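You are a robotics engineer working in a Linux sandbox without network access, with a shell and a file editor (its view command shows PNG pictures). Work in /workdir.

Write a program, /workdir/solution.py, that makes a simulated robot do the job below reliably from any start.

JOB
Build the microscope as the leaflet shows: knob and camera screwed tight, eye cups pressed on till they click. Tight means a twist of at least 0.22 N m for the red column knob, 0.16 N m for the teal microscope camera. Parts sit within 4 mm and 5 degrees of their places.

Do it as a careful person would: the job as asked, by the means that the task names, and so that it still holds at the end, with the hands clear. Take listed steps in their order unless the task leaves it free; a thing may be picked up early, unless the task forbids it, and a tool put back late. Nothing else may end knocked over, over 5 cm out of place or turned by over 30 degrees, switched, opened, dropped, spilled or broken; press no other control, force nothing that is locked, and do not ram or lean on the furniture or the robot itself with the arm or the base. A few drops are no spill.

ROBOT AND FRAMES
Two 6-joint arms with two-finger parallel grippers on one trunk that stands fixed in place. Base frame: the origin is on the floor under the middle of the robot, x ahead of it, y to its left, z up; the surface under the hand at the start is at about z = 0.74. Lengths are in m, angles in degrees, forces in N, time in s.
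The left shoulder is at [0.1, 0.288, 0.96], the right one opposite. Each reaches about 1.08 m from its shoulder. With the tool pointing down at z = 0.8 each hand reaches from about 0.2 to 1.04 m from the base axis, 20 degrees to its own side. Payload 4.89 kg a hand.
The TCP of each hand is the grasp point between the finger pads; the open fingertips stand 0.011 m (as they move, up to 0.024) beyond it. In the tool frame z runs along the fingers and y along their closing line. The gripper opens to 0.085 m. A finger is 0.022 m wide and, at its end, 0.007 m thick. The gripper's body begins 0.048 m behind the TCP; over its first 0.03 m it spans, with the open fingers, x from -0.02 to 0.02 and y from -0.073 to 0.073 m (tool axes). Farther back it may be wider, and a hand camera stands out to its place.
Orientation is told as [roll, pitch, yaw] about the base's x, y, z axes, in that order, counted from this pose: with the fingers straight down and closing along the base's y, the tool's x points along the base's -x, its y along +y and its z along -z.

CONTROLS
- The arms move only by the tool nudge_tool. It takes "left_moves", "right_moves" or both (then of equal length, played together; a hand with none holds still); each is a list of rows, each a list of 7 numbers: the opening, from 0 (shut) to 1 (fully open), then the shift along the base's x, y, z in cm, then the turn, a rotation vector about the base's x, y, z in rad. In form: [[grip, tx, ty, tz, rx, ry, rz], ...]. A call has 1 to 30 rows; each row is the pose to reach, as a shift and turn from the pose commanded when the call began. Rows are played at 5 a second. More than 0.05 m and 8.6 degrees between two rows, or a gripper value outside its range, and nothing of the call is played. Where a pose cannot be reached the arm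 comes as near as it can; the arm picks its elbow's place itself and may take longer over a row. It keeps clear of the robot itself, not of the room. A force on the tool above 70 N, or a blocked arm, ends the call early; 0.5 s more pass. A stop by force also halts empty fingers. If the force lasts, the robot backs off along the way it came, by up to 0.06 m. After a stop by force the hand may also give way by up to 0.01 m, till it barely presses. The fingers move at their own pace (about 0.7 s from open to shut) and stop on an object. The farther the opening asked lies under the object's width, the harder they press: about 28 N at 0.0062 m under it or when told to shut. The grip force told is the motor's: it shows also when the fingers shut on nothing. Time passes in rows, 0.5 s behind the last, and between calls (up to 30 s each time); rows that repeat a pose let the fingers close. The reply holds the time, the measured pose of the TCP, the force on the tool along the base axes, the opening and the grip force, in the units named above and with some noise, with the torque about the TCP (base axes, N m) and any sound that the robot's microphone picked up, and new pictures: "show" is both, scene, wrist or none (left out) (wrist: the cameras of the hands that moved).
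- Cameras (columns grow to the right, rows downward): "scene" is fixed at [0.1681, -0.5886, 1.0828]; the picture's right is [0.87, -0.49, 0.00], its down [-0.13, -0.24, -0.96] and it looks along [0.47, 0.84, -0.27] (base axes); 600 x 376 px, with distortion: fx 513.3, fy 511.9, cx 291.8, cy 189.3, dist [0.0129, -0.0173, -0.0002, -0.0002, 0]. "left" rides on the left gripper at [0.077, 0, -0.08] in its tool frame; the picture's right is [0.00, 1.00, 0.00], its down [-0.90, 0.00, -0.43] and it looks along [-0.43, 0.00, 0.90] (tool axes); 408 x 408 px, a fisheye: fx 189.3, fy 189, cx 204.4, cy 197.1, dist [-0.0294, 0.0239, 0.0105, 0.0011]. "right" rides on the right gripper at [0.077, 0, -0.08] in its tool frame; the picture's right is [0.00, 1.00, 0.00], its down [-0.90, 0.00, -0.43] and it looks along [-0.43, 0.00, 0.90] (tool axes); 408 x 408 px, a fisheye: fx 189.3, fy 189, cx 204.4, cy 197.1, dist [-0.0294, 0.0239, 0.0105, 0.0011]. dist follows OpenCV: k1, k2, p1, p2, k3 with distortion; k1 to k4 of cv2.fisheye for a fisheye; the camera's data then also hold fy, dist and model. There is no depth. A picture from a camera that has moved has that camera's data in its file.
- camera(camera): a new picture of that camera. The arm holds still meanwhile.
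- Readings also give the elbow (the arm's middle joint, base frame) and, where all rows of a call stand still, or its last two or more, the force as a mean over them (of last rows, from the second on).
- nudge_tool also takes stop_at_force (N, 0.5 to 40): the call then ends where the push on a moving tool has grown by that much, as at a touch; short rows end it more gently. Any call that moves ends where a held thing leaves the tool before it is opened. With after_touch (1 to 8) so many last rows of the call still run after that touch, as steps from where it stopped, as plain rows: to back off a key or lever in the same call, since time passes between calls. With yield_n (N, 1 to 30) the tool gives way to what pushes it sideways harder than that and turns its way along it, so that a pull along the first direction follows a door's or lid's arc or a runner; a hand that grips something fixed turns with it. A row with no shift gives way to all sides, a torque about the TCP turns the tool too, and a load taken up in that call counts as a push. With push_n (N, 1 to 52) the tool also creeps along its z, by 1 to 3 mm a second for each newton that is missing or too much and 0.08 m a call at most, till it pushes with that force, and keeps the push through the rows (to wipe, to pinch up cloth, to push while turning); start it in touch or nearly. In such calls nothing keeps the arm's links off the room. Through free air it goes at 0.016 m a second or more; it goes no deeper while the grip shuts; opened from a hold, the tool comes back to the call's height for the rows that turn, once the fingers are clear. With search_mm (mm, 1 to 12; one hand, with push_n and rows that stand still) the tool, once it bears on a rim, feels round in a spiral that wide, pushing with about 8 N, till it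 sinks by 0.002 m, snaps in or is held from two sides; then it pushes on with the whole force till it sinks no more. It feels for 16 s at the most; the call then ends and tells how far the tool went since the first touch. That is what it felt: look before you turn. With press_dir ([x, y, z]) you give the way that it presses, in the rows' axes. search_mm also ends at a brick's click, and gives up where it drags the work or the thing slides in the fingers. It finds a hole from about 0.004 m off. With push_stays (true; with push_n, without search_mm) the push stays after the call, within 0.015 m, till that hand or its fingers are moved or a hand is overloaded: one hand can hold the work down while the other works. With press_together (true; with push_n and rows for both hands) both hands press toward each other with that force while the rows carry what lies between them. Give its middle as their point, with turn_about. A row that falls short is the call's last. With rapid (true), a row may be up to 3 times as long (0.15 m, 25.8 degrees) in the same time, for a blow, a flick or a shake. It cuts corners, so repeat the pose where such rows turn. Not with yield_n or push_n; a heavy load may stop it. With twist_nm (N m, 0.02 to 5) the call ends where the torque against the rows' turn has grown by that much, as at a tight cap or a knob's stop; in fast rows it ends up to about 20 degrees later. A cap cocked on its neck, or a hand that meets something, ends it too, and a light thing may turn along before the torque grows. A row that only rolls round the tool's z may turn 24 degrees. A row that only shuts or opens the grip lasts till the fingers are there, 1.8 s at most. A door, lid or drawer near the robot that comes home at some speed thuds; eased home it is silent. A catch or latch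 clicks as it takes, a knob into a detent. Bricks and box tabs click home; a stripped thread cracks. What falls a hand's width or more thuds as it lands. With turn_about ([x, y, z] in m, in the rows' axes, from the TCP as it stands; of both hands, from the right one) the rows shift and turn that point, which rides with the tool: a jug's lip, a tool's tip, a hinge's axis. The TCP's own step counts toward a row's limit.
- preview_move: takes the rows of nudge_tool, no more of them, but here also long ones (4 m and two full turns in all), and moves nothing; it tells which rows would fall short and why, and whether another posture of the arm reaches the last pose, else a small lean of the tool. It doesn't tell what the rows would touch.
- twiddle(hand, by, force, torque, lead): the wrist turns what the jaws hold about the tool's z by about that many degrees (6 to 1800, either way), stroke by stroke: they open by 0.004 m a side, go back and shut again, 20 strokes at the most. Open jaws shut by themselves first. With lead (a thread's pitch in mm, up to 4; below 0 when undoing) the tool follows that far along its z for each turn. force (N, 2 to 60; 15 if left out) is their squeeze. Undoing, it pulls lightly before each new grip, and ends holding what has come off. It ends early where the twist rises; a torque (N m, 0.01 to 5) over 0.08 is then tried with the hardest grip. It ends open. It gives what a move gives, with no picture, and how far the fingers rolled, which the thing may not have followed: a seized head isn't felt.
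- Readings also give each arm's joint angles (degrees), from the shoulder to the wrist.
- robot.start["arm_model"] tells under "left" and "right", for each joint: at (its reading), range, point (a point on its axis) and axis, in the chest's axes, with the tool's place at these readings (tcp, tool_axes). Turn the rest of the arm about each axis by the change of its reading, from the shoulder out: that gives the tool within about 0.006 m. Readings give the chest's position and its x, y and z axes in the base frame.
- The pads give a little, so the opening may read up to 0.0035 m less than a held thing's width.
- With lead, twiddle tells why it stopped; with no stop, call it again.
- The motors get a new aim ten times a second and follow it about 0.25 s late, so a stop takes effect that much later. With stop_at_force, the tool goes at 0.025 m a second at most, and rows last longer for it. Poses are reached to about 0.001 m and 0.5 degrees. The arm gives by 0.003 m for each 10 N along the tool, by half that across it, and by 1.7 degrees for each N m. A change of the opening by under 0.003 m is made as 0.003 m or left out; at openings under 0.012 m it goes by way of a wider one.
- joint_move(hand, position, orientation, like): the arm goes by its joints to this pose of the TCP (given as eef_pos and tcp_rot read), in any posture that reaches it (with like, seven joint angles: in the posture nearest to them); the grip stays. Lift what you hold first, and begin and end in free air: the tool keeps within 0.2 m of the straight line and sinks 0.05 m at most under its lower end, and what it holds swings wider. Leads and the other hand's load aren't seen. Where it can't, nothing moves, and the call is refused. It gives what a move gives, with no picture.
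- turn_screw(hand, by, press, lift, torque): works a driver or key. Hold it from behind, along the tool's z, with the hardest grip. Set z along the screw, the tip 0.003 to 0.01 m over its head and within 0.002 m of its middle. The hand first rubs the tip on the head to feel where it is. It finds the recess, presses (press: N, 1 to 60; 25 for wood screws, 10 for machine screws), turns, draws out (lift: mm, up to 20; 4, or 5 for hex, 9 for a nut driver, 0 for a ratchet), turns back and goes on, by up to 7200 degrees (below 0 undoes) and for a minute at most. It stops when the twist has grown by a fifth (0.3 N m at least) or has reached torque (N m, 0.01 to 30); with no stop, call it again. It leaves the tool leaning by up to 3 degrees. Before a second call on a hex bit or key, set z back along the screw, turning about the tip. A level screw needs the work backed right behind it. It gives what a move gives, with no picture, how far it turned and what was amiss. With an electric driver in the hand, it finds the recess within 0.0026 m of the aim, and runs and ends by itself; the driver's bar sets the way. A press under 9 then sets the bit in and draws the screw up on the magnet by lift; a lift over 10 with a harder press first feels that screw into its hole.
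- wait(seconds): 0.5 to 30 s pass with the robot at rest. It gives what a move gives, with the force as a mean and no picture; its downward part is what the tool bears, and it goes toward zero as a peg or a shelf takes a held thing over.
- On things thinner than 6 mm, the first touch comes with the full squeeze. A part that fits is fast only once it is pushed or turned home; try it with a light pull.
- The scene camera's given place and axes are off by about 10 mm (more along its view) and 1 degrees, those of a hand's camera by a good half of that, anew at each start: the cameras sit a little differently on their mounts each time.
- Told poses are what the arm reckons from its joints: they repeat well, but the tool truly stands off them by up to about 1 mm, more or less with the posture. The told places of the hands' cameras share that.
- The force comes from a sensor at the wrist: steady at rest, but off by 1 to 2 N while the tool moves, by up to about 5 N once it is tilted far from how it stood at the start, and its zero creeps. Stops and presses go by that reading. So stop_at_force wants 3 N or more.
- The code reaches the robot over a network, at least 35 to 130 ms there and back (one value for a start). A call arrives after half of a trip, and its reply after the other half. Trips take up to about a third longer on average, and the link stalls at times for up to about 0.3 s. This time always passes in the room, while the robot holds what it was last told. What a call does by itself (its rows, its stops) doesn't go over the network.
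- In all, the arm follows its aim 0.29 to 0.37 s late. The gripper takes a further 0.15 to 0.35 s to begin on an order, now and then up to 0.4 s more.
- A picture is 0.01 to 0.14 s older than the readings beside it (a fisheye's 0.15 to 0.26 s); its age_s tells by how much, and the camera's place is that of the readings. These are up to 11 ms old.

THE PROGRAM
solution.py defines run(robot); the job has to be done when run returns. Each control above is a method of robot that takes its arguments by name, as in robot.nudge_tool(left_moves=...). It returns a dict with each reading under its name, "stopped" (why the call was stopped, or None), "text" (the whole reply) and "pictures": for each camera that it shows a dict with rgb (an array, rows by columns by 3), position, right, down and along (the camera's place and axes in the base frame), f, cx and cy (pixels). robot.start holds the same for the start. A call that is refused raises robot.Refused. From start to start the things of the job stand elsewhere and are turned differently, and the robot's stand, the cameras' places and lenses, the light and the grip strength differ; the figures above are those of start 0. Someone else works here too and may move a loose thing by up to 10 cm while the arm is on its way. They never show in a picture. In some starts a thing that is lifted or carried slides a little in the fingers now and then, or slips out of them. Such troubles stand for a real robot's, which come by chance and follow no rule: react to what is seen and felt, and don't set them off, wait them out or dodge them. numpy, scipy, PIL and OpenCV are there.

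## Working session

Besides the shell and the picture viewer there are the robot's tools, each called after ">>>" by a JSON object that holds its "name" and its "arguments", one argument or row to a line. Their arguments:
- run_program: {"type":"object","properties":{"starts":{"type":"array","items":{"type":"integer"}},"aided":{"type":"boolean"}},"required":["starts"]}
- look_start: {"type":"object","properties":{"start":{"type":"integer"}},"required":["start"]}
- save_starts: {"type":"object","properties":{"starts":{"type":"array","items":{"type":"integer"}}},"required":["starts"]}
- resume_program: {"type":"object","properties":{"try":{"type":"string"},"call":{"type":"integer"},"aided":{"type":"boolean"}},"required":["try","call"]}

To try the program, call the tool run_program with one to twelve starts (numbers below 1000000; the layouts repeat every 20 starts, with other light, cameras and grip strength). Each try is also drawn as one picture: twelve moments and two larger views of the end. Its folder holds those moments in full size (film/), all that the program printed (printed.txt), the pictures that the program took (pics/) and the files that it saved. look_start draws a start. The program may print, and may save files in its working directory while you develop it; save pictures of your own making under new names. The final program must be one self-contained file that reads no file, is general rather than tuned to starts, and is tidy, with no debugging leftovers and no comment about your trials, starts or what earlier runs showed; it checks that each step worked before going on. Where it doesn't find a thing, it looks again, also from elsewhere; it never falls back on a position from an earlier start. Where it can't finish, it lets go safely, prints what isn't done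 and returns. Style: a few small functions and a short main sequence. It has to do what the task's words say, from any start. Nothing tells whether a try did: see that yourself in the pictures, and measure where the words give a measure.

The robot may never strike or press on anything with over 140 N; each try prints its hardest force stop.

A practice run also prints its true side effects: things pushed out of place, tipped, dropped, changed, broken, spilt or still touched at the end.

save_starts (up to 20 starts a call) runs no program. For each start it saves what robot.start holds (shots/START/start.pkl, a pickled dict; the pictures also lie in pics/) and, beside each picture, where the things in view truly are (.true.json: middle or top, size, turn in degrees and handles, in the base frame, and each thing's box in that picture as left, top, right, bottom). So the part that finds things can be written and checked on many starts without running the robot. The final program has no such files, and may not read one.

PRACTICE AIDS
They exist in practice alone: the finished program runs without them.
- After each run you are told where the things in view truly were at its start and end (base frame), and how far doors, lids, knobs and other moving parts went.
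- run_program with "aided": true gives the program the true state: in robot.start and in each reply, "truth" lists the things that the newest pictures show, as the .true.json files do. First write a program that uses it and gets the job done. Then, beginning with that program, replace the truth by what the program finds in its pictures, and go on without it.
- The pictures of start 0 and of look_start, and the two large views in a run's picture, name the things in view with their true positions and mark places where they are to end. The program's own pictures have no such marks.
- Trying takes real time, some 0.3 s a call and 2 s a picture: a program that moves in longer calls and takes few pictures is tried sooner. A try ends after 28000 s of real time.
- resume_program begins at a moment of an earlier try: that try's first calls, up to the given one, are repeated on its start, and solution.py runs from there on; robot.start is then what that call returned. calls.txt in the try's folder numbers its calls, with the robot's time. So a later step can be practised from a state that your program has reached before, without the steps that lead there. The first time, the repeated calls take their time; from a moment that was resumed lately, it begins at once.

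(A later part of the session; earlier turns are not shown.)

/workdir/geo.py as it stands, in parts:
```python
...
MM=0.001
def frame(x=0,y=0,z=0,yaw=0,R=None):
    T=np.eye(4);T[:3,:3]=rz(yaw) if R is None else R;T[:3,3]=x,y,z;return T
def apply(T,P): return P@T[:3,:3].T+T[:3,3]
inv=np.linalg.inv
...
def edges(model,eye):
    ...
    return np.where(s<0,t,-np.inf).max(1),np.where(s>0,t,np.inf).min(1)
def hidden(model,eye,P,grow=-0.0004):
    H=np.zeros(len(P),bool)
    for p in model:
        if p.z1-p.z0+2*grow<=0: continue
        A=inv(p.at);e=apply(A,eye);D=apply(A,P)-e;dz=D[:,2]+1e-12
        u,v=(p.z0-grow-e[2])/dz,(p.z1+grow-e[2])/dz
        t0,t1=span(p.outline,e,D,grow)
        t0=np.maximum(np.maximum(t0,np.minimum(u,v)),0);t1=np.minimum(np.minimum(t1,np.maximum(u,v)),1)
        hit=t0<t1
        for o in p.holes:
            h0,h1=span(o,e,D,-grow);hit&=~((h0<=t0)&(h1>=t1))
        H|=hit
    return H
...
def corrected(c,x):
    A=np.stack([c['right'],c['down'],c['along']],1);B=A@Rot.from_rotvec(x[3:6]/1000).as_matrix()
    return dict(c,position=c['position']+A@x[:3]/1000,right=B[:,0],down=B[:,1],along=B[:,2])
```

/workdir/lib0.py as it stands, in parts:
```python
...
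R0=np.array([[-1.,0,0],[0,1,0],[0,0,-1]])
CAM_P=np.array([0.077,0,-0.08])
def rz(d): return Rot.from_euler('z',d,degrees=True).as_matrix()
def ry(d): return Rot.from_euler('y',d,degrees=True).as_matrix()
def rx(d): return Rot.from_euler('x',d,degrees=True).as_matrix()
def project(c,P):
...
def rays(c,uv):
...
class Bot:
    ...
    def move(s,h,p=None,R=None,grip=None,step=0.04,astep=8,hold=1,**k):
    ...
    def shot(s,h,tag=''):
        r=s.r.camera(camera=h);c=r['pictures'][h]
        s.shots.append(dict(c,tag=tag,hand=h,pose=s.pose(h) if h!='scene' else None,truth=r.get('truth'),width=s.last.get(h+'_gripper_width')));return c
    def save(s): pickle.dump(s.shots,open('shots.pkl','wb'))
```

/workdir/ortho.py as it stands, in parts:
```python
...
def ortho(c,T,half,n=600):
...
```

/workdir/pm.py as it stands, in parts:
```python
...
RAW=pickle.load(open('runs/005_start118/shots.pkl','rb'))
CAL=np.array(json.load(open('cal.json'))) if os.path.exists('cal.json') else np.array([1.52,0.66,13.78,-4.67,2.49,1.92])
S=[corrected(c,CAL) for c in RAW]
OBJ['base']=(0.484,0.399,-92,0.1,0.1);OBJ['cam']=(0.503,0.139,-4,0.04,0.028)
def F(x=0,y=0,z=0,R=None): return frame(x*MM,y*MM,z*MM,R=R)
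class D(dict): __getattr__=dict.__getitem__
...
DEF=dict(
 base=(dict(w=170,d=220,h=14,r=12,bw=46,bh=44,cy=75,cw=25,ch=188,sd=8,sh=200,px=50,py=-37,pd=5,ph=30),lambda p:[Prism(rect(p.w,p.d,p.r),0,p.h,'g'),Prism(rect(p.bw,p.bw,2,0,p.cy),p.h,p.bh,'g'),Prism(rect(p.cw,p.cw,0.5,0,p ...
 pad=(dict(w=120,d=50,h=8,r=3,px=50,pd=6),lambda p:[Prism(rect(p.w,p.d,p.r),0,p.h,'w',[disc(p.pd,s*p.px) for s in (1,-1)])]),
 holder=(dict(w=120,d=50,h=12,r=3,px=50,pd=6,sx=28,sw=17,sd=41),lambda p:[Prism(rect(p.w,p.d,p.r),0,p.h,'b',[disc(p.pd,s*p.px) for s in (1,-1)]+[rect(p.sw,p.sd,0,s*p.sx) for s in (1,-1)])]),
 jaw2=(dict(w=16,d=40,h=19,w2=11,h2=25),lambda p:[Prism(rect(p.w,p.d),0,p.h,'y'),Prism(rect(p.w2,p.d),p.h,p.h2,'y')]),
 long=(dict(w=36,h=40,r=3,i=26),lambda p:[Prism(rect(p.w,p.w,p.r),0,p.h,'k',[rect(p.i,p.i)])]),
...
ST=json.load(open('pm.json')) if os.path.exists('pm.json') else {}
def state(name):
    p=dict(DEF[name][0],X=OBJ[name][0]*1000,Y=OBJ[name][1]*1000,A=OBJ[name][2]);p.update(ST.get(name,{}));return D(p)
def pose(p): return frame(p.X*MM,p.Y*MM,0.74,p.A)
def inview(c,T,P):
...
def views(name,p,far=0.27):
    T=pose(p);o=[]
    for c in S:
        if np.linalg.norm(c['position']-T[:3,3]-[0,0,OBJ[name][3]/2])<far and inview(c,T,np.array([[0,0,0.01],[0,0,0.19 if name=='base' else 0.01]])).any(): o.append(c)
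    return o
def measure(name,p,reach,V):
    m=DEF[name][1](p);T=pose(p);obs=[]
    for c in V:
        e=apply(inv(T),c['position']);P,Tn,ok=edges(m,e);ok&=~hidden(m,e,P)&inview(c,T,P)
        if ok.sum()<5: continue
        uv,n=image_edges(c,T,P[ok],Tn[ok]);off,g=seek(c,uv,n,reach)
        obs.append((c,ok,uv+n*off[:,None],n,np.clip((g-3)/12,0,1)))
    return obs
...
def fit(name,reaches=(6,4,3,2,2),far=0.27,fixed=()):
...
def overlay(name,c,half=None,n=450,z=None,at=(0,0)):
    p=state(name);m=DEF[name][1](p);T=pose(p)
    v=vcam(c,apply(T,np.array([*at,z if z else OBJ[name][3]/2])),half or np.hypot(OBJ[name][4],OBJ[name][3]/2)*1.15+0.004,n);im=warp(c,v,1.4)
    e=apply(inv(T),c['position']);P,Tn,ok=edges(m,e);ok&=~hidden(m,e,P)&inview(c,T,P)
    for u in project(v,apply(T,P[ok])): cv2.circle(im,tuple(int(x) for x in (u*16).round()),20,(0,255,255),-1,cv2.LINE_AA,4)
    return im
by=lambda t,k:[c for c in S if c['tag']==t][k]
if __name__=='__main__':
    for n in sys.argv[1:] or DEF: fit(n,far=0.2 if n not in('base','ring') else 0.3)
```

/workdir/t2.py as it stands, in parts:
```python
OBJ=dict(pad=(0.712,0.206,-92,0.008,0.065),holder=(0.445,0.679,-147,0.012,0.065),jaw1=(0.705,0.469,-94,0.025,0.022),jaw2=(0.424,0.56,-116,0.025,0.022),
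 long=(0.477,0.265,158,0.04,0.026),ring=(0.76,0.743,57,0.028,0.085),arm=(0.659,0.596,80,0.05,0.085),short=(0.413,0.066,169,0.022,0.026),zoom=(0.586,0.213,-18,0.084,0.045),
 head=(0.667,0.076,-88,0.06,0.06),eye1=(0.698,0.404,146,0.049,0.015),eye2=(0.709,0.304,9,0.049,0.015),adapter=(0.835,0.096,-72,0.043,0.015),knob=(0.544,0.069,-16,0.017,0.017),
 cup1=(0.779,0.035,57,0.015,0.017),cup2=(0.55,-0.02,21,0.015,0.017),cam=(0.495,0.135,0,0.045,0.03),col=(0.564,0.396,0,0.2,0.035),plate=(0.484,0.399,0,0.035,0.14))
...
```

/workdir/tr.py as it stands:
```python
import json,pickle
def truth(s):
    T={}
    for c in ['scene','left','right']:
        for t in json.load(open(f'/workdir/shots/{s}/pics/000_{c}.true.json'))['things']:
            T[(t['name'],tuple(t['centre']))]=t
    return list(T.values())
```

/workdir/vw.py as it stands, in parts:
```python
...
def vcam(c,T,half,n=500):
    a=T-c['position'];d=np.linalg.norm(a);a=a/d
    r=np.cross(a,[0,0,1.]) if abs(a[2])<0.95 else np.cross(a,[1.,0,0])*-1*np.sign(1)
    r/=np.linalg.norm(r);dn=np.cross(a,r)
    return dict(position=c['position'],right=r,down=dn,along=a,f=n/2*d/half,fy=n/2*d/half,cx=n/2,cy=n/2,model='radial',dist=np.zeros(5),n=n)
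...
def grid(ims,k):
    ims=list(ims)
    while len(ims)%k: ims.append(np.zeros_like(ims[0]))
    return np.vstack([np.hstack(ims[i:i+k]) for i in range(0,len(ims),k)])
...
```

View /workdir/v/t.png

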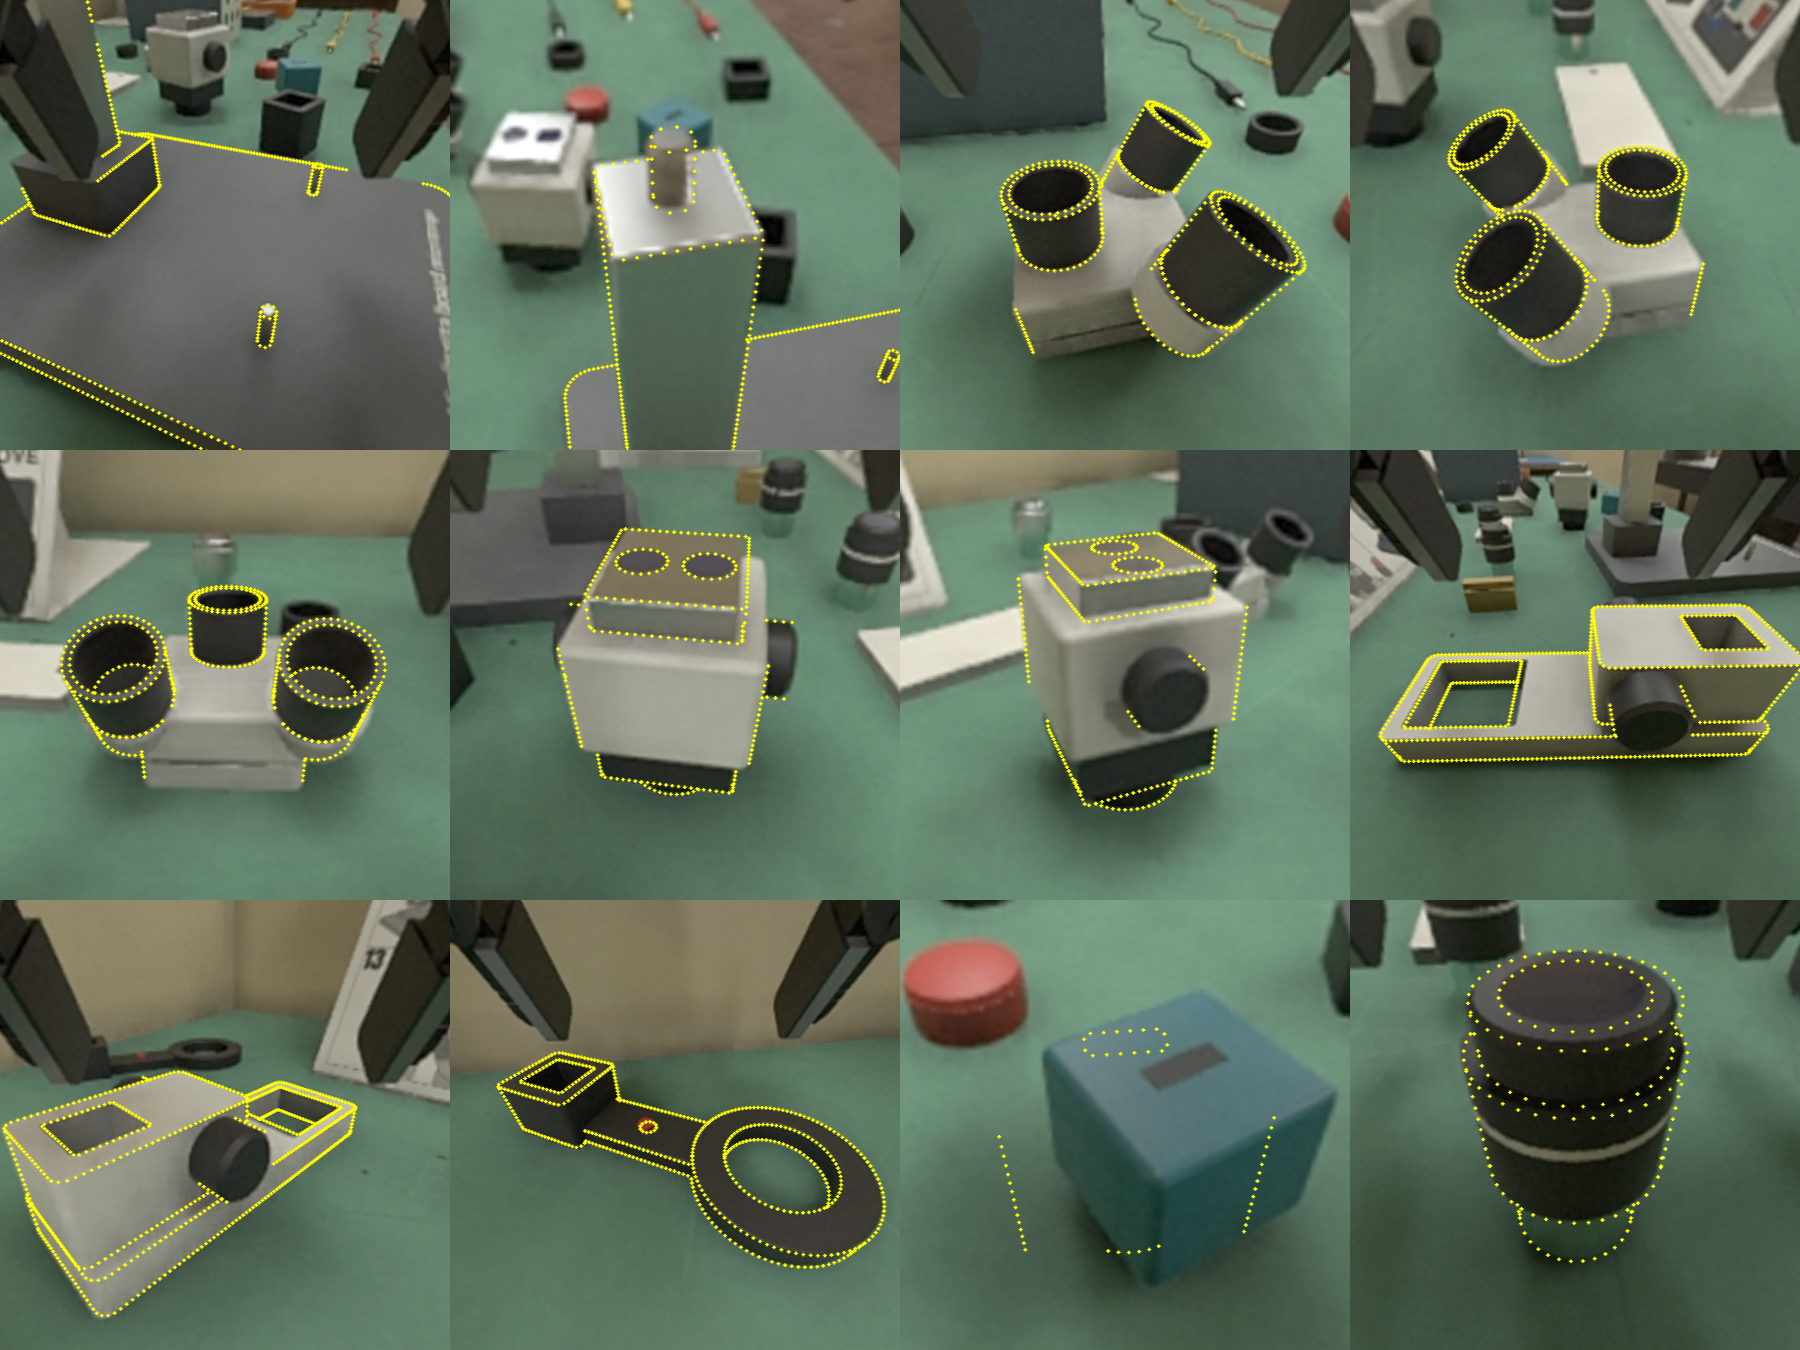

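```bash
cd /workdir; export OMP_NUM_THREADS=1 OPENBLAS_NUM_THREADS=1
python3 - <<'E'
import re
s=open('geo.py').read()
s=s.replace("""def hidden(model,eye,P,grow=-0.0004):
    H=np.zeros(len(P),bool)
    for p in model:
""","""def hidden(model,eye,P,margin=-0.0004):
    H=np.zeros(len(P),bool)
    for p in model:
        grow=margin-p.bevel
""")
open('geo.py','w').write(s)
s=open('pm.py').read()
s=s.replace("OBJ['cam']=(0.503,0.139,-4,0.04,0.028)","OBJ['cam']=(0.491,0.126,-5,0.04,0.028)")
s=s.replace("Y=OBJ[name][1]*1000,","Y=OBJ[name][1]*1000,Z=738.7,").replace("p.Y*MM,0.74,","p.Y*MM,p.Z*MM,")
s=s.replace("fit(n,far=0.2 if n not in('base','ring') else 0.3)","fit(n,far=0.2 if n not in('base','ring') else 0.3,fixed=('Z',))")
open('pm.py','w').write(s)
E
python3 -c "
from pm import *
c=by('cam',0);v=vcam(c,np.array([0.503,0.139,0.76]),0.05,400)
# teal top face centre from two views
import numpy as np
def tri(cs,uvs):
    A=0;b=0
    for c,uv in zip(cs,uvs):
        d=rays(c,np.array(uv,float));M=np.eye(3)-np.outer(d,d);A=A+M;b=b+M@c['position']
    return np.linalg.solve(A,b)
uv=[];cs=[by('cam',k) for k in range(4)]
for c in cs:
    r=c['rgb'].astype(int);m=((r[...,2]-r[...,0]>25)&(r[...,2]>r[...,1]-5)&(r[...,1]-r[...,0]>15)).astype(np.uint8);m=cv2.morphologyEx(m,cv2.MORPH_OPEN,np.ones((5,5)))
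    n,l,st,ce=cv2.connectedComponentsWithStats(m);k=1+st[1:,4].argmax();uv.append(ce[k])
print(tri(cs,uv))
"

```

```text
[0.49066423 0.14064658 0.76557382]
```

```bash
cd /workdir; export OMP_NUM_THREADS=1 OPENBLAS_NUM_THREADS=1
sed -i "s/OBJ\['cam'\]=(0.491,0.126,-5/OBJ['cam']=(0.4907,0.1406,-4/" pm.py
python3 - <<'E'
import json
s=json.load(open('pm.json'));del s['cam']
for n,p in s.items():
    for k in ('h','bh','ch','sh','ph','h2','rh','z0','z1','z2','z3','vh','tz','kz'):
        if k in p:p[k]+=1.0
s['zoom'].update(w=54,kx=36,kd=22,kz=53);s['head'].update(cd=33)
json.dump(s,open('pm.json','w'))
E
cat > cal2.py <<'E'
from pm import *
import pm
# joint: camera correction + table height, and per-view residual shifts
for it in range(2):
    O={}
    for n in DEF:
        p=state(n);m=DEF[n][1](p);T=pose(p)
        for c,ok,q,nn,w in measure(n,p,2,views(n,p,0.3)):
            i=[k for k,s in enumerate(pm.S) if s is c][0]
            P=apply(T,edges(m,apply(inv(T),c['position']))[0][ok]);O.setdefault(i,[]).append((P,q,nn,w,np.full(len(w),list(DEF).index(n))))
    O={i:[np.concatenate(x) for x in zip(*v)] for i,v in O.items()}
    def res(x):
        sh=np.c_[x[7:].reshape(-1,2),np.full(len(DEF),x[6])]*MM
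        return np.concatenate([((project(corrected(RAW[i],x[:6]),P+sh[k])-q)*n).sum(1)*np.sqrt(w) for i,(P,q,n,w,k) in O.items()])
    x=least_squares(res,np.r_[CAL,0,np.zeros(2*len(DEF))],loss='cauchy',f_scale=0.4,diff_step=None,max_nfev=8).x;print(x[:7].round(2),x[7:].round(1));break
json.dump(list(x[:6]),open('cal.json','w'))
for j,n in enumerate(DEF):
    p=state(n);p['X']+=x[7+2*j];p['Y']+=x[8+2*j];p['Z']+=x[6];ST[n]=dict(p)
json.dump(ST,open('pm.json','w'))
sh=np.c_[x[7:].reshape(-1,2),np.full(len(DEF),x[6])]*MM
if len(sys.argv)>1:
  for i,(P,q,n,w,k) in sorted(O.items()):
    if w.sum()<400 or i%3: continue
    c=corrected(RAW[i],x[:6]);f=lambda y:((project(c,P+sh[k]+y*MM)-q)*n).sum(1)*np.sqrt(w)
    y=least_squares(f,np.zeros(3),loss='cauchy',f_scale=0.4).x
    print(i,c['tag'],c['pose'][0].round(2),Rot.from_matrix(c['pose'][1]@R0.T).as_euler('xyz',degrees=True).round(),y.round(2),np.median(np.abs(f(y))[w>.5]).round(2))
E
python3 pm.py >/dev/null; python3 cal2.py; python3 pm.py; python3 cal2.py v
```

```text
[ 1.08  0.53 13.79 -4.02  3.09  1.9  -0.24] [-0.1 -0.2 -0.3 -0.1 -0.1 -0.4 -0.2 -0.3 -0.2 -0.3 -0.4 -0.2 -0.1 -0.2
 -0.  -0.   0.  -0.2 -0.1 -0.3 -0.2 -0.   0.2 -0.3 -0.1 -0.4 -0.1 -0.1
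 -0.1 -0.1]
base 23 med 0.3 w=168.2 d=218.1 h=17.5 r=13.3 bw=49.1 bh=47.6 cy=75.4 cw=24.5 ch=187.6 sd=5.8 sh=200.1 px=50.2 py=-34.5 pd=4.8 ph=35.1 X=482.7 Y=398.2 Z=738.5 A=-91.8
pad 9 med 0.15 w=119.7 d=49.9 h=7.9 r=3.5 px=49.9 pd=6.2 X=711.0 Y=205.5 Z=738.5 A=-92.3
holder 7 med 0.19 w=119.3 d=49.6 h=11.8 r=2.8 px=49.9 pd=6.4 sx=27.9 sw=16.7 sd=40.8 X=443.5 Y=678.4 Z=738.5 A=-147.3
jaw2 7 med 0.33 w=15.4 d=39.6 h=19.0 w2=9.9 h2=24.7 X=423.3 Y=559.3 Z=738.5 A=-115.7
long 10 med 0.24 w=35.6 h=39.9 r=2.7 i=25.7 X=475.9 Y=264.6 Z=738.5 A=158.4
short 8 med 0.26 w=35.8 h=21.8 r=3.0 i=25.7 X=411.9 Y=65.3 Z=738.5 A=169.0
ring 8 med 0.23 w=39.6 h=27.7 i=25.2 sy=63.1 ry=-46.7 D=71.9 Di=46.2 rh=11.3 bw=28.1 bh=9.0 dy=14.6 X=758.9 Y=742.0 Z=738.5 A=57.0
arm 7 med 0.21 w=55.7 d=163.7 h=17.9 r=4.1 hw=44.7 hy=-51.8 cy=59.9 i=25.5 bw=44.0 y0=8.0 y1=81.8 bh=49.9 kd=28.6 ky=26.0 kz=34.1 kx=36.4 X=657.7 Y=595.6 Z=738.5 A=79.9
zoom 16 med 0.37 w=51.9 d=55.9 z1=33.8 z2=72.2 z3=84.1 bw=37.6 pw=44.7 z0=12.5 nd=36.2 kd=24.5 kz=54.4 kx=34.4 bev=0.2 lx=9.0 ld=13.6 X=584.3 Y=212.6 Z=738.5 A=-18.5
head 14 med 0.3 w=55.7 d=63.7 by=7.2 h=28.5 bev=0.0 vy=23.3 td=29.6 ti=25.1 vh=52.0 tx=31.0 ty=-28.6 tz=52.7 ta=29.7 tl=23.7 cl=39.2 cd=29.5 X=666.8 Y=75.1 Z=738.5 A=-87.9
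eye1 7 med 0.41 d0=21.7 z0=20.2 d1=29.7 z1=42.4 d2=25.8 z2=48.5 ld=18.0 X=696.6 Y=403.4 Z=738.5 A=146.0
adapter 3 med 0.22 d0=22.5 z0=20.5 d1=30.3 z1=37.3 d2=22.7 z2=43.0 ld=15.6 X=834.0 Y=95.0 Z=738.5 A=-72.0
cup2 9 med 0.24 d=33.7 i=27.4 h=14.6 X=548.4 Y=-21.1 Z=738.5 A=21.0
knob 17 med 0.38 d=33.2 h=15.8 bev=0.1 X=542.3 Y=68.5 Z=738.5 A=-16.0
cam 16 med 0.84 w=38.5 z0=5.6 z1=36.8 d=30.8 bev=-0.9 uw=11.2 ud=5.0 X=492.5 Y=143.1 Z=738.5 A=13.0
[ 0.98  0.59 13.68 -3.9   3.43  1.92  0.08] [-0.  -0.  -0.   0.  -0.  -0.  -0.  -0.1 -0.  -0.  -0.  -0.1 -0.  -0.1
 -0.  -0.   0.  -0.1 -0.  -0.  -0.  -0.1 -0.  -0.1 -0.  -0.1  0.1 -0.
  0.1  0.1]
3 survey [0.6 0.3 1. ] [ -0. -15.  -0.] [ 0.18 -0.1   0.22] 0.27
6 survey [0.6  0.15 1.  ] [ -0.  -0. -30.] [-0.09 -0.24 -1.02] 0.37
9 holder [0.44 0.68 0.78] [   0.  -20. -100.] [0.08 0.17 0.12] 0.16
15 jaw2 [0.43 0.58 0.8 ] [  0. -30.  80.] [ 0.22  0.49 -0.45] 0.22
21 arm [0.67 0.59 0.82] [  0. -30. -10.] [-0.01  0.08 -0.02] 0.22
24 arm [0.63 0.63 0.82] [ -0. -30. -55.] [-0.03  0.15  0.14] 0.16
27 ring [0.81 0.73 0.97] [ -0. -20.  -3.] [ 0.41 -0.31 -0.46] 0.18
39 pad [0.71 0.2  0.8 ] [  0. -30.  95.] [ 0.03  0.1  -0.05] 0.21
42 zoom [0.58 0.21 0.86] [  0. -30. -10.] [ 0.08 -0.07 -0.16] 0.34
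45 zoom [0.54 0.25 0.85] [  0. -30. -40.] [ 0.06 -0.18  0.  ] 0.27
48 head [0.67 0.07 0.83] [   0.  -30. -100.] [ 0.09 -0.04 -0.14] 0.31
51 head [0.62 0.07 0.83] [  0. -30.   5.] [0.06 0.14 0.08] 0.22
57 cup2 [ 0.54 -0.03  0.8 ] [  0. -20.  50.] [0.06 0.09 0.33] 0.25
60 knob [0.58 0.07 0.78] [ -0. -30.   5.] [-0.14 -0.03  0.04] 0.35
66 cam [0.57 0.09 0.82] [ -0. -10. -30.] [-0.16 -0.06 -0.1 ] 0.26
69 cam [0.5  0.15 0.82] [  0. -30.  80.] [-0.06  0.21 -0.03] 0.24
72 long [0.49 0.26 0.81] [ -0. -30. -10.] [-0.05  0.12  0.05] 0.48
75 plate [0.5  0.4  0.81] [  0. -30. -10.] [-0.1   0.09  0.41] 0.3
78 col [0.56 0.38 0.97] [   0.  -30. -100.] [-0.16  0.04 -0.08] 0.19
81 col [0.53 0.37 0.97] [  0. -30.  35.] [ 0.2   0.02 -0.08] 0.24
```

```bash
cd /workdir; export OMP_NUM_THREADS=1 OPENBLAS_NUM_THREADS=1
python3 -c "
from pm import *
p=state('cam');p.update(X=490.0,Y=140.3,A=27,w=40,z0=6,z1=38,bev=.6,uw=14,ud=6,d=30);ST['cam']=p
for a in (-65,):
    p['A']=a+0;ST['cam']=D(p);fit('cam',(10,8,6,4,3,2,2),0.2,fixed=('Z',))
p=state('zoom');p.update(w=56,bev=.9,z1=31,z2=75,kx=36);ST['zoom']=p;fit('zoom',(4,3,2,2),0.2,fixed=('Z',))
p=state('head');p.update(cd=32.5,bev=.9,h=30);ST['head']=p;fit('head',(3,2,2),0.2,fixed=('Z',))
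L=[('head','head',1),('head','head',4),('zoom','zoom',0),('zoom','zoom',3),('zoom','zoom',5),('cam','cam',0),('cam','cam',1),('knob','knob',2)]
cv2.imwrite('v/t.png',grid([overlay(n,by(t,k)) for n,t,k in L],4))"
```

```text
cam 16 med 0.33 w=37.5 z0=6.0 z1=38.1 d=31.2 bev=0.6 uw=6.0 ud=15.0 X=492.5 Y=143.1 Z=738.5 A=-63.0
zoom 16 med 0.41 w=52.1 d=55.9 z1=33.4 z2=73.0 z3=84.1 bw=37.6 pw=44.6 z0=12.4 nd=36.2 kd=24.5 kz=54.5 kx=34.7 bev=0.4 lx=9.0 ld=13.7 X=584.2 Y=212.7 Z=738.5 A=-18.4
head 14 med 0.29 w=55.7 d=63.9 by=7.2 h=28.5 bev=0.0 vy=23.3 td=29.6 ti=25.0 vh=51.9 tx=31.0 ty=-28.6 tz=52.7 ta=29.8 tl=23.7 cl=35.9 cd=34.1 X=666.7 Y=75.0 Z=738.5 A=-87.9
```

View /workdir/v/t.png

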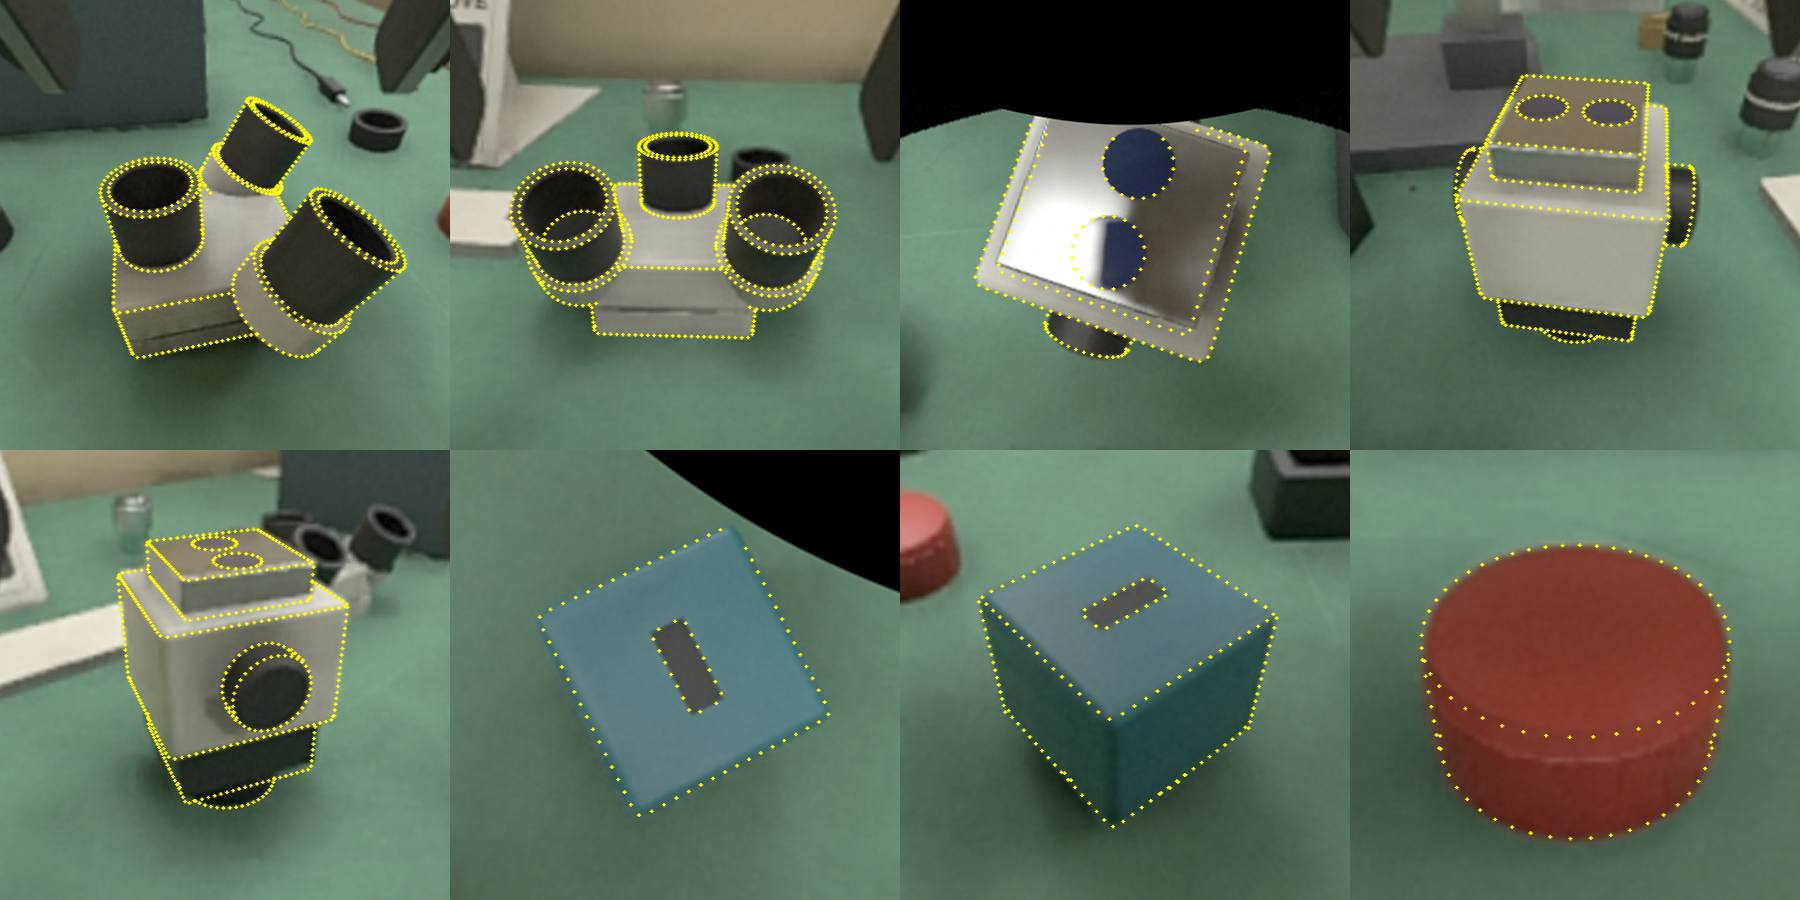

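```bash
cd /workdir; export OMP_NUM_THREADS=1 OPENBLAS_NUM_THREADS=1
cat > bench0.py <<'E'
from geo import *
from tr import truth
import os
from vw import grid
ims=[]
for s in range(20):
    d=pickle.load(open(f'shots/{s}/start.pkl','rb'))
    g=np.stack(np.meshgrid(np.arange(-0.3,1.7,0.005),np.arange(-1.7,1.2,0.005),[0.74],indexing='ij'),-1)[:,:,0]
    M=np.zeros(g.shape[:2],np.uint8);info=[]
    for h in ('left','right'):
        c=d['pictures'][h];rgb=cv2.GaussianBlur(c['rgb'].astype(np.float32),(0,0),1.2)+1
        r,gg,b=rgb.transpose(2,0,1);m=(gg>1.25*r)&(gg>1.05*b)&(gg>25)
        info.append((np.median(rgb[m],0).round(),np.percentile(np.log(gg/r)[m],[5,50,95]).round(2),np.percentile(np.log(gg/b)[m],[5,50,95]).round(2)))
        uv=project(c,g).astype(np.float32);M|=cv2.remap(m.astype(np.uint8),uv[...,0],uv[...,1],cv2.INTER_NEAREST)
    M=cv2.morphologyEx(M,cv2.MORPH_OPEN,np.ones((5,5)))
    P=g[M>0][:,:2].astype(np.float32);(cx,cy),(w,hh),a=cv2.minAreaRect(P)
    if w>hh:a-=90;w,hh=hh,w
    a=(a+90)%180-90;Q=P@rz(a)[:2,:2];lo,hi=Q.min(0),Q.max(0)
    t=np.array([x['centre'][:2] for x in truth(s)])@rz(a)[:2,:2]-[lo[0],hi[1]]
    print(s,round(a,1),lo.round(2),hi.round(2),round(w,2),t.min(0).round(2),t.max(0).round(2),*info[s%2])
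    ims.append(cv2.resize(M[::-1,::-1]*255,None,fx=.5,fy=.5))
cv2.imwrite('v/t.png',grid(ims,5))
E
python3 bench0.py
```

```text
0 0.0 [ 0.44 -0.95] [1.34 0.69] 0.9 [ 0.07 -0.86] [ 0.42 -0.05] [46. 74. 61.] [0.32 0.46 0.48] [0.13 0.19 0.25]
1 -0.3 [ 0.39 -0.74] [1.1  0.77] 0.7 [ 0.07 -0.89] [ 0.39 -0.11] [71. 99. 74.] [0.27 0.34 0.35] [0.26 0.28 0.32]
2 0.0 [ 0.5  -0.82] [1.18 0.68] 0.68 [ 0.05 -0.83] [ 0.45 -0.04] [ 90. 127.  95.] [0.27 0.35 0.37] [0.25 0.3  0.33]
3 0.0 [ 0.39 -0.74] [1.08 0.73] 0.69 [ 0.07 -0.87] [ 0.49 -0.12] [49. 70. 53.] [0.28 0.35 0.37] [0.26 0.28 0.32]
4 0.0 [ 0.34 -0.71] [1.06 0.81] 0.71 [ 0.04 -0.89] [ 0.47 -0.13] [62. 90. 68.] [0.28 0.38 0.4 ] [0.24 0.29 0.33]
5 0.3 [ 0.34 -0.73] [1.05 0.73] 0.71 [ 0.06 -0.76] [ 0.49 -0.08] [ 68. 100.  77.] [0.28 0.39 0.41] [0.23 0.27 0.31]
6 0.4 [ 0.45 -0.68] [1.13 0.79] 0.68 [ 0.05 -0.88] [ 0.4  -0.07] [ 70. 108.  87.] [0.3  0.43 0.46] [0.15 0.2  0.25]
7 -0.3 [ 0.54 -0.69] [1.24 0.78] 0.69 [ 0.05 -0.84] [ 0.49 -0.08] [ 73. 104.  81.] [0.27 0.36 0.37] [0.22 0.24 0.28]
8 -0.4 [ 0.48 -0.8 ] [1.17 0.69] 0.69 [ 0.08 -0.84] [ 0.52 -0.09] [ 73. 106.  84.] [0.27 0.39 0.41] [0.19 0.23 0.28]
9 0.3 [ 0.34 -0.84] [1.05 0.68] 0.7 [ 0.05 -0.86] [ 0.4 -0.1] [ 73. 108.  87.] [0.28 0.41 0.42] [0.17 0.22 0.24]
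10 0.0 [ 0.44 -0.71] [1.16 0.8 ] 0.71 [ 0.04 -0.81] [ 0.48 -0.09] [56. 84. 65.] [0.29 0.41 0.42] [0.2  0.25 0.3 ]
11 0.6 [ 0.34 -0.74] [1.04 0.79] 0.7 [ 0.04 -0.81] [ 0.44 -0.08] [62. 91. 72.] [0.28 0.39 0.41] [0.2  0.24 0.27]
12 -38.6 [ 0.5  -0.68] [1.37 0.67] 0.88 [ 0.11 -0.85] [ 0.47 -0.12] [67. 97. 77.] [0.28 0.38 0.4 ] [0.19 0.23 0.26]
13 0.0 [ 0.19 -0.81] [0.88 0.69] 0.69 [ 0.03 -0.88] [ 0.42 -0.11] [68. 98. 76.] [0.27 0.37 0.39] [0.23 0.26 0.29]
14 -0.3 [ 0.34 -0.74] [1.03 0.74] 0.69 [ 0.05 -0.8 ] [ 0.36 -0.08] [60. 88. 70.] [0.29 0.39 0.41] [0.18 0.23 0.29]
15 0.0 [ 0.5  -0.76] [1.2  0.73] 0.7 [ 0.02 -0.87] [ 0.42 -0.09] [ 69. 104.  85.] [0.28 0.42 0.44] [0.17 0.21 0.24]
16 0.0 [ 0.54 -0.77] [1.24 0.74] 0.7 [ 0.02 -0.81] [ 0.4  -0.07] [ 75. 111.  90.] [0.28 0.4  0.41] [0.18 0.21 0.26]
17 0.0 [ 0.5 -0.8] [1.18 0.68] 0.69 [ 0.05 -0.81] [ 0.45 -0.06] [100. 146. 114.] [0.28 0.38 0.4 ] [0.22 0.25 0.29]
18 0.0 [ 0.34 -0.68] [1.05 0.83] 0.7 [ 0.07 -0.79] [ 0.49 -0.09] [57. 81. 64.] [0.28 0.35 0.37] [0.18 0.22 0.27]
19 -1.5 [ 0.48 -0.78] [1.17 0.71] 0.69 [ 0.05 -0.86] [ 0.55 -0.14] [ 83. 129. 102.] [0.29 0.44 0.46] [0.19 0.23 0.26]
```

View /workdir/v/t.png

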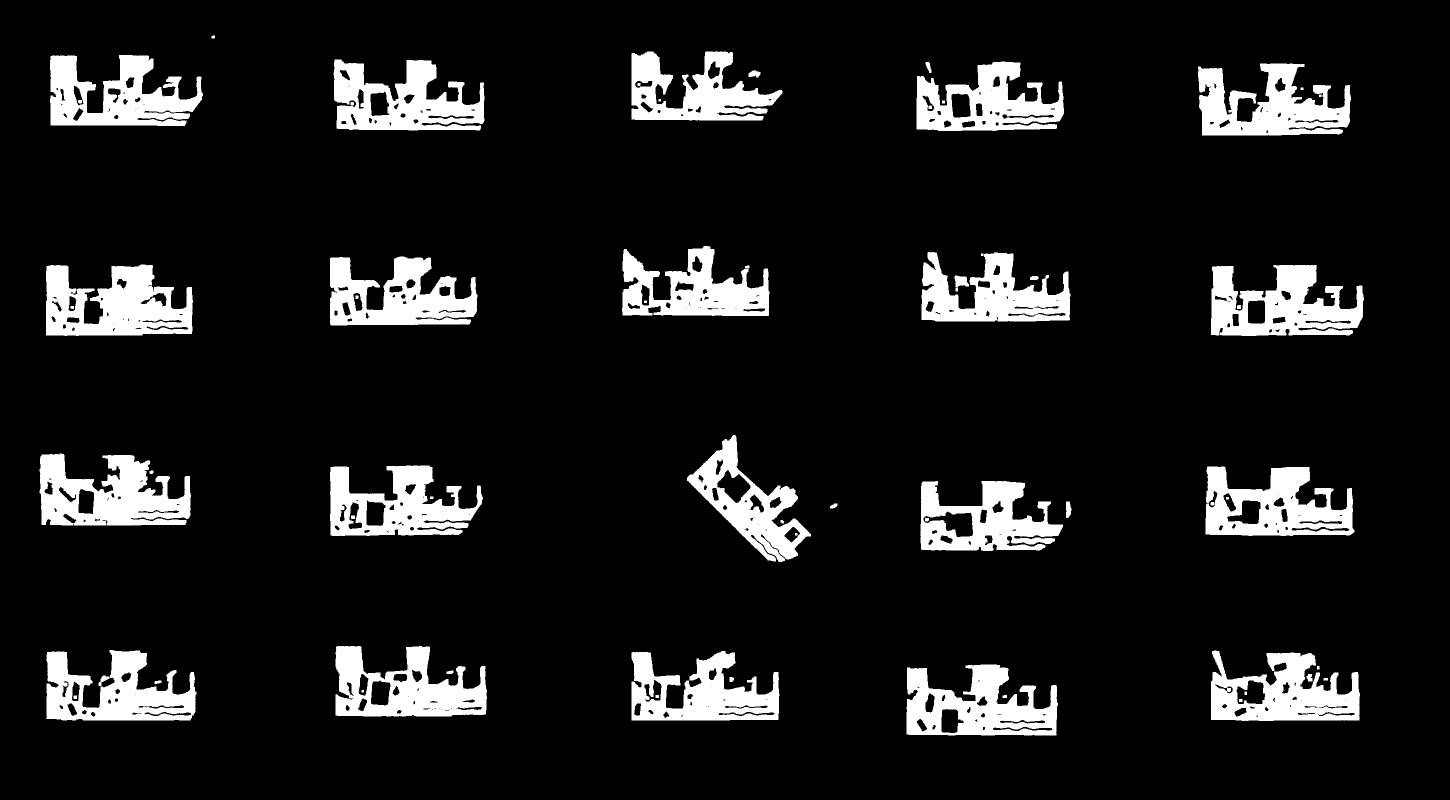

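```bash
cd /workdir; cat > t3.py <<'E'
def run(robot):
    b=Bot(robot)
    b.move('left',[0.5,0.42,1.12]);b.move('right',[0.55,-0.04,1.03],R0)
    R=rz(-90)@ry(-60)@R0
    b.move('left',np.array([0.55,0.19,1.11])-R@CAM_P,R,hold=3)
    def snap(tag):
        b.shot('left',tag);b.shots[-1]['other']=b.pose('right');b.shots[-1]['ow']=b.last['right_gripper_width']
    b.move('right',[0.55,-0.04,1.03],R0,grip=36/85,hold=6);snap('side')
    for g in (36/85,1,10/85):
        b.move('right',[0.55,-0.04,1.03],rz(90)@R0,grip=g,hold=6);snap('front')
    for name,x,y,yaw,z,w in [('head',0.691,0.077,2,0.767,56),('knob',0.544,0.069,0,0.768,34),('cam',0.4937,0.1436,27,0.78,38),('cup',0.55,-0.02,0,0.767,34)]:
        Rg=rz(yaw)@R0
        b.move('right',[0.55,-0.04,0.92],Rg,grip=min(1,(w+20)/85),hold=0)
        b.move('right',[x,y,0.86],Rg);b.move('right',[x,y,z],hold=2)
        if name=='cup':
            for ww in (36,32,28):
                r=b.move('right',grip=ww/85,hold=4);print(ww,r['right_gripper_width'],r['right_grip_force'])
        r=b.move('right',grip=0,hold=5);print(name,r['text'])
        b.move('right',[x,y,0.88],hold=0);r=b.move('right',[0.55,-0.04,0.92],R0,hold=5);print(r['right_ft_force'],r['right_torque'],r['right_gripper_width'])
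        b.shot('right','held'+name)
        b.move('right',[0.55,0.0,1.07],rx(68)@R0,hold=3);snap(name)
        b.move('right',[0.55,-0.04,0.92],Rg,hold=0);b.move('right',[x,y,0.86],Rg);b.move('right',[x,y,z+0.0005],hold=2)
        b.move('right',grip=min(1,(w+20)/85),hold=4);b.move('right',[x,y,0.88],hold=0)
    b.save()
E
cat lib0.py t3.py > solution.py
```

```text
(no output)
```

>>> {"name": "run_program", "arguments": {
  "starts": [118]
}}

```text
start 118: the program ran to its end; ended at 119 s after 70 calls; force stops 0; side effects: none; picture: runs/006_start118/film.png
truly, at the start (base frame, m): microscope base middle [0.484, 0.399, 0.84], turned -92.0 degrees; white heat pad middle [0.712, 0.206, 0.744], turned -92.0 degrees; blue board holder middle [0.445, 0.679, 0.746], turned -147.0 degrees; beige jaw middle [0.705, 0.469, 0.752], turned -94.0 degrees; beige jaw middle [0.424, 0.56, 0.752], turned -116.0 degrees; long spacer middle [0.477, 0.265, 0.76], turned 158.0 degrees; ring light middle [0.76, 0.743, 0.754], turned 57.0 degrees; focus arm middle [0.659, 0.596, 0.765], turned 80.0 degrees; short spacer middle [0.413, 0.066, 0.751], turned 169.0 degrees; zoom body middle [0.586, 0.213, 0.782], turned -18.0 degrees; binocular head middle [0.667, 0.076, 0.77], turned -88.0 degrees; eyepiece middle [0.698, 0.404, 0.764], turned 146.0 degrees; eyepiece middle [0.709, 0.304, 0.764], turned 9.0 degrees; camera adapter middle [0.835, 0.096, 0.761], turned -72.0 degrees; red column knob middle [0.544, 0.069, 0.748], turned -16.0 degrees; rubber eye cup middle [0.779, 0.035, 0.747], turned 57.0 degrees
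truly, at the end (base frame, m): microscope base middle [0.484, 0.399, 0.84], turned -92.0 degrees; white heat pad middle [0.712, 0.206, 0.744], turned -92.0 degrees; blue board holder middle [0.445, 0.679, 0.746], turned -147.0 degrees; beige jaw middle [0.705, 0.469, 0.752], turned -94.0 degrees; beige jaw middle [0.424, 0.56, 0.752], turned -116.0 degrees; long spacer middle [0.477, 0.265, 0.76], turned 158.0 degrees; ring light middle [0.76, 0.743, 0.754], turned 57.0 degrees; focus arm middle [0.659, 0.596, 0.765], turned 80.0 degrees; short spacer middle [0.413, 0.066, 0.751], turned 169.0 degrees; zoom body middle [0.586, 0.213, 0.782], turned -18.0 degrees; binocular head middle [0.667, 0.076, 0.77], turned -88.0 degrees; eyepiece middle [0.698, 0.404, 0.764], turned 146.0 degrees; eyepiece middle [0.709, 0.304, 0.764], turned 9.0 degrees; camera adapter middle [0.835, 0.096, 0.761], turned -72.0 degrees; red column knob middle [0.545, 0.068, 0.748], turned -15.0 degrees; rubber eye cup middle [0.779, 0.035, 0.747], turned 57.0 degrees
 -0.29, 0.37]
left_gripper_width: 0.0853
left_grip_force: 0.1
left_joint angles: [-0.6, 2.1, 0.0, 106.5, 107.7, 30.1, -90.9]
left_elbow: [0.076, 0.413, 1.3851]
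right_eef_pos: [0.544, 0.0691, 0.7682]
right_tcp_rot: [0.1, -0.1, 0.0]
right_ft_force: [0.0, -0.2, 0.5]
right_mean force: [-0.02, -0.26, 0.41]
right_torque: [0.01, 0.0, 0.0]
right_gripper_width: 0.0335
right_grip_force: 36.7
right_joint angles: [34.1, 42.2, 0.0, 90.3, 132.5, 90.0, 34.0]
right_elbow: [0.2931, -0.254, 1.2752]
right joints allow a turn about the tool's z of: [140.0, -210.0]
chest position: [0.0002, -0.0002, 0.9599]
chest axes: [[1.0, 0.0, 0.0], [0.0, 1.0, 0.0], [0.0, 0.0, 1.0]]
[0.4, 0.8, -0.6] [-0.12, 0.05, -0.01] 0.0335
cam time: 74.8
left_eef_pos: [0.5495, 0.0822, 1.1367]
left_tcp_rot: [-0.2, -59.9, -89.6]
left_ft_force: [-3.3, 2.3, 1.2]
left_mean force: [-3.13, 2.09, 1.25]
left_torque: [-0.1, -0.27, 0.32]
left_gripper_width: 0.0853
left_grip_force: 0.0
left_joint angles: [-0.6, 2.1, 0.0, 106.5, 107.7, 30.1, -90.9]
left_elbow: [0.076, 0.413, 1.3851]
right_eef_pos: [0.5287, 0.0303, 0.8969]
right_tcp_rot: [0.1, -0.1, 26.7]
right_ft_force: [-0.2, -0.5, 0.4]
right_mean force: [-0.06, -0.34, 0.42]
right_torque: [0.08, -0.04, 0.0]
right_gripper_width: 0.0
right_grip_force: 29.0
right_joint angles: [31.9, 27.6, 0.0, 92.7, 120.4, 90.0, 5.2]
right_elbow: [0.2232, -0.3101, 1.3373]
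right joints allow a turn about the tool's z of: [170.0, -180.0]
chest position: [0.0002, -0.0002, 0.9599]
chest axes: [[1.0, 0.0, 0.0], [0.0, 1.0, 0.0], [0.0, 0.0, 1.0]]
[0.2, 0.6, 0.3] [-0.09, 0.01, 0.01] 0.0
36 0.036 0.0
32 0.0325 1.3
28 0.0288 4.6
cup time: 103.0
left_eef_pos: [0.5495, 0.0822, 1.1367]
left_tcp_rot: [-0.2, -59.9, -89.6]
left_ft_force: [-3.8, 2.5, 1.2]
left_mean force: [-3.71, 2.57, 1.18]
left_torque: [-0.11, -0.3, 0.37]
left_gripper_width: 0.0853
left_grip_force: 0.0
left_joint angles: [-0.6, 2.1, 0.0, 106.5, 107.7, 30.1, -90.9]
left_elbow: [0.076, 0.413, 1.3851]
right_eef_pos: [0.5503, -0.0198, 0.7675]
right_tcp_rot: [0.1, -0.2, 0.1]
right_ft_force: [0.5, 0.1, 1.2]
right_mean force: [0.27, 0.14, 1.81]
right_torque: [-0.04, 0.06, 0.0]
right_gripper_width: 0.0229
right_grip_force: 30.7
right_joint angles: [27.0, 36.9, 0.0, 101.0, 138.1, 90.0, 26.9]
right_elbow: [0.284, -0.298, 1.2999]
right joints allow a turn about the tool's z of: [140.0, -200.0]
chest position: [0.0002, -0.0002, 0.9599]
chest axes: [[1.0, 0.0, 0.0], [0.0, 1.0, 0.0], [0.0, 0.0, 1.0]]
[0.3, 0.6, -0.4] [-0.08, 0.04, -0.01] 0.0229
```

```bash
cd /workdir; python3 -c "
from ortho import *
import json
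X=np.array(json.load(open('cal.json')))
S=[corrected(c,X) for c in pickle.load(open('runs/006_start118/shots.pkl','rb')) if c['hand']=='left']
ims=[]
for c in S[:4]:
    T=frame(*c['other'][0],R=c['other'][1])
    T=T@frame(0,0,-0.07,R=(rx(-90) if c['tag']=='side' else rz(90)@rx(-90)))
    ims.append(ortho(c,T,0.115,690));print(c['ow'])
cv2.imwrite('v/t1.png',grid(ims,2))
ims=[]
for c,d,h in zip(S[4:],(0.027,0.028,0.04,0.027),(0.06,0.03,0.03,0.03)):
    T=frame(*c['other'][0],R=c['other'][1])@frame(0,0,d)
    ims.append(ortho(c,T,h,420))
cv2.imwrite('v/t.png',grid(ims,4))
"
```

```text
0.0369
0.0369
0.0849
0.0099
```

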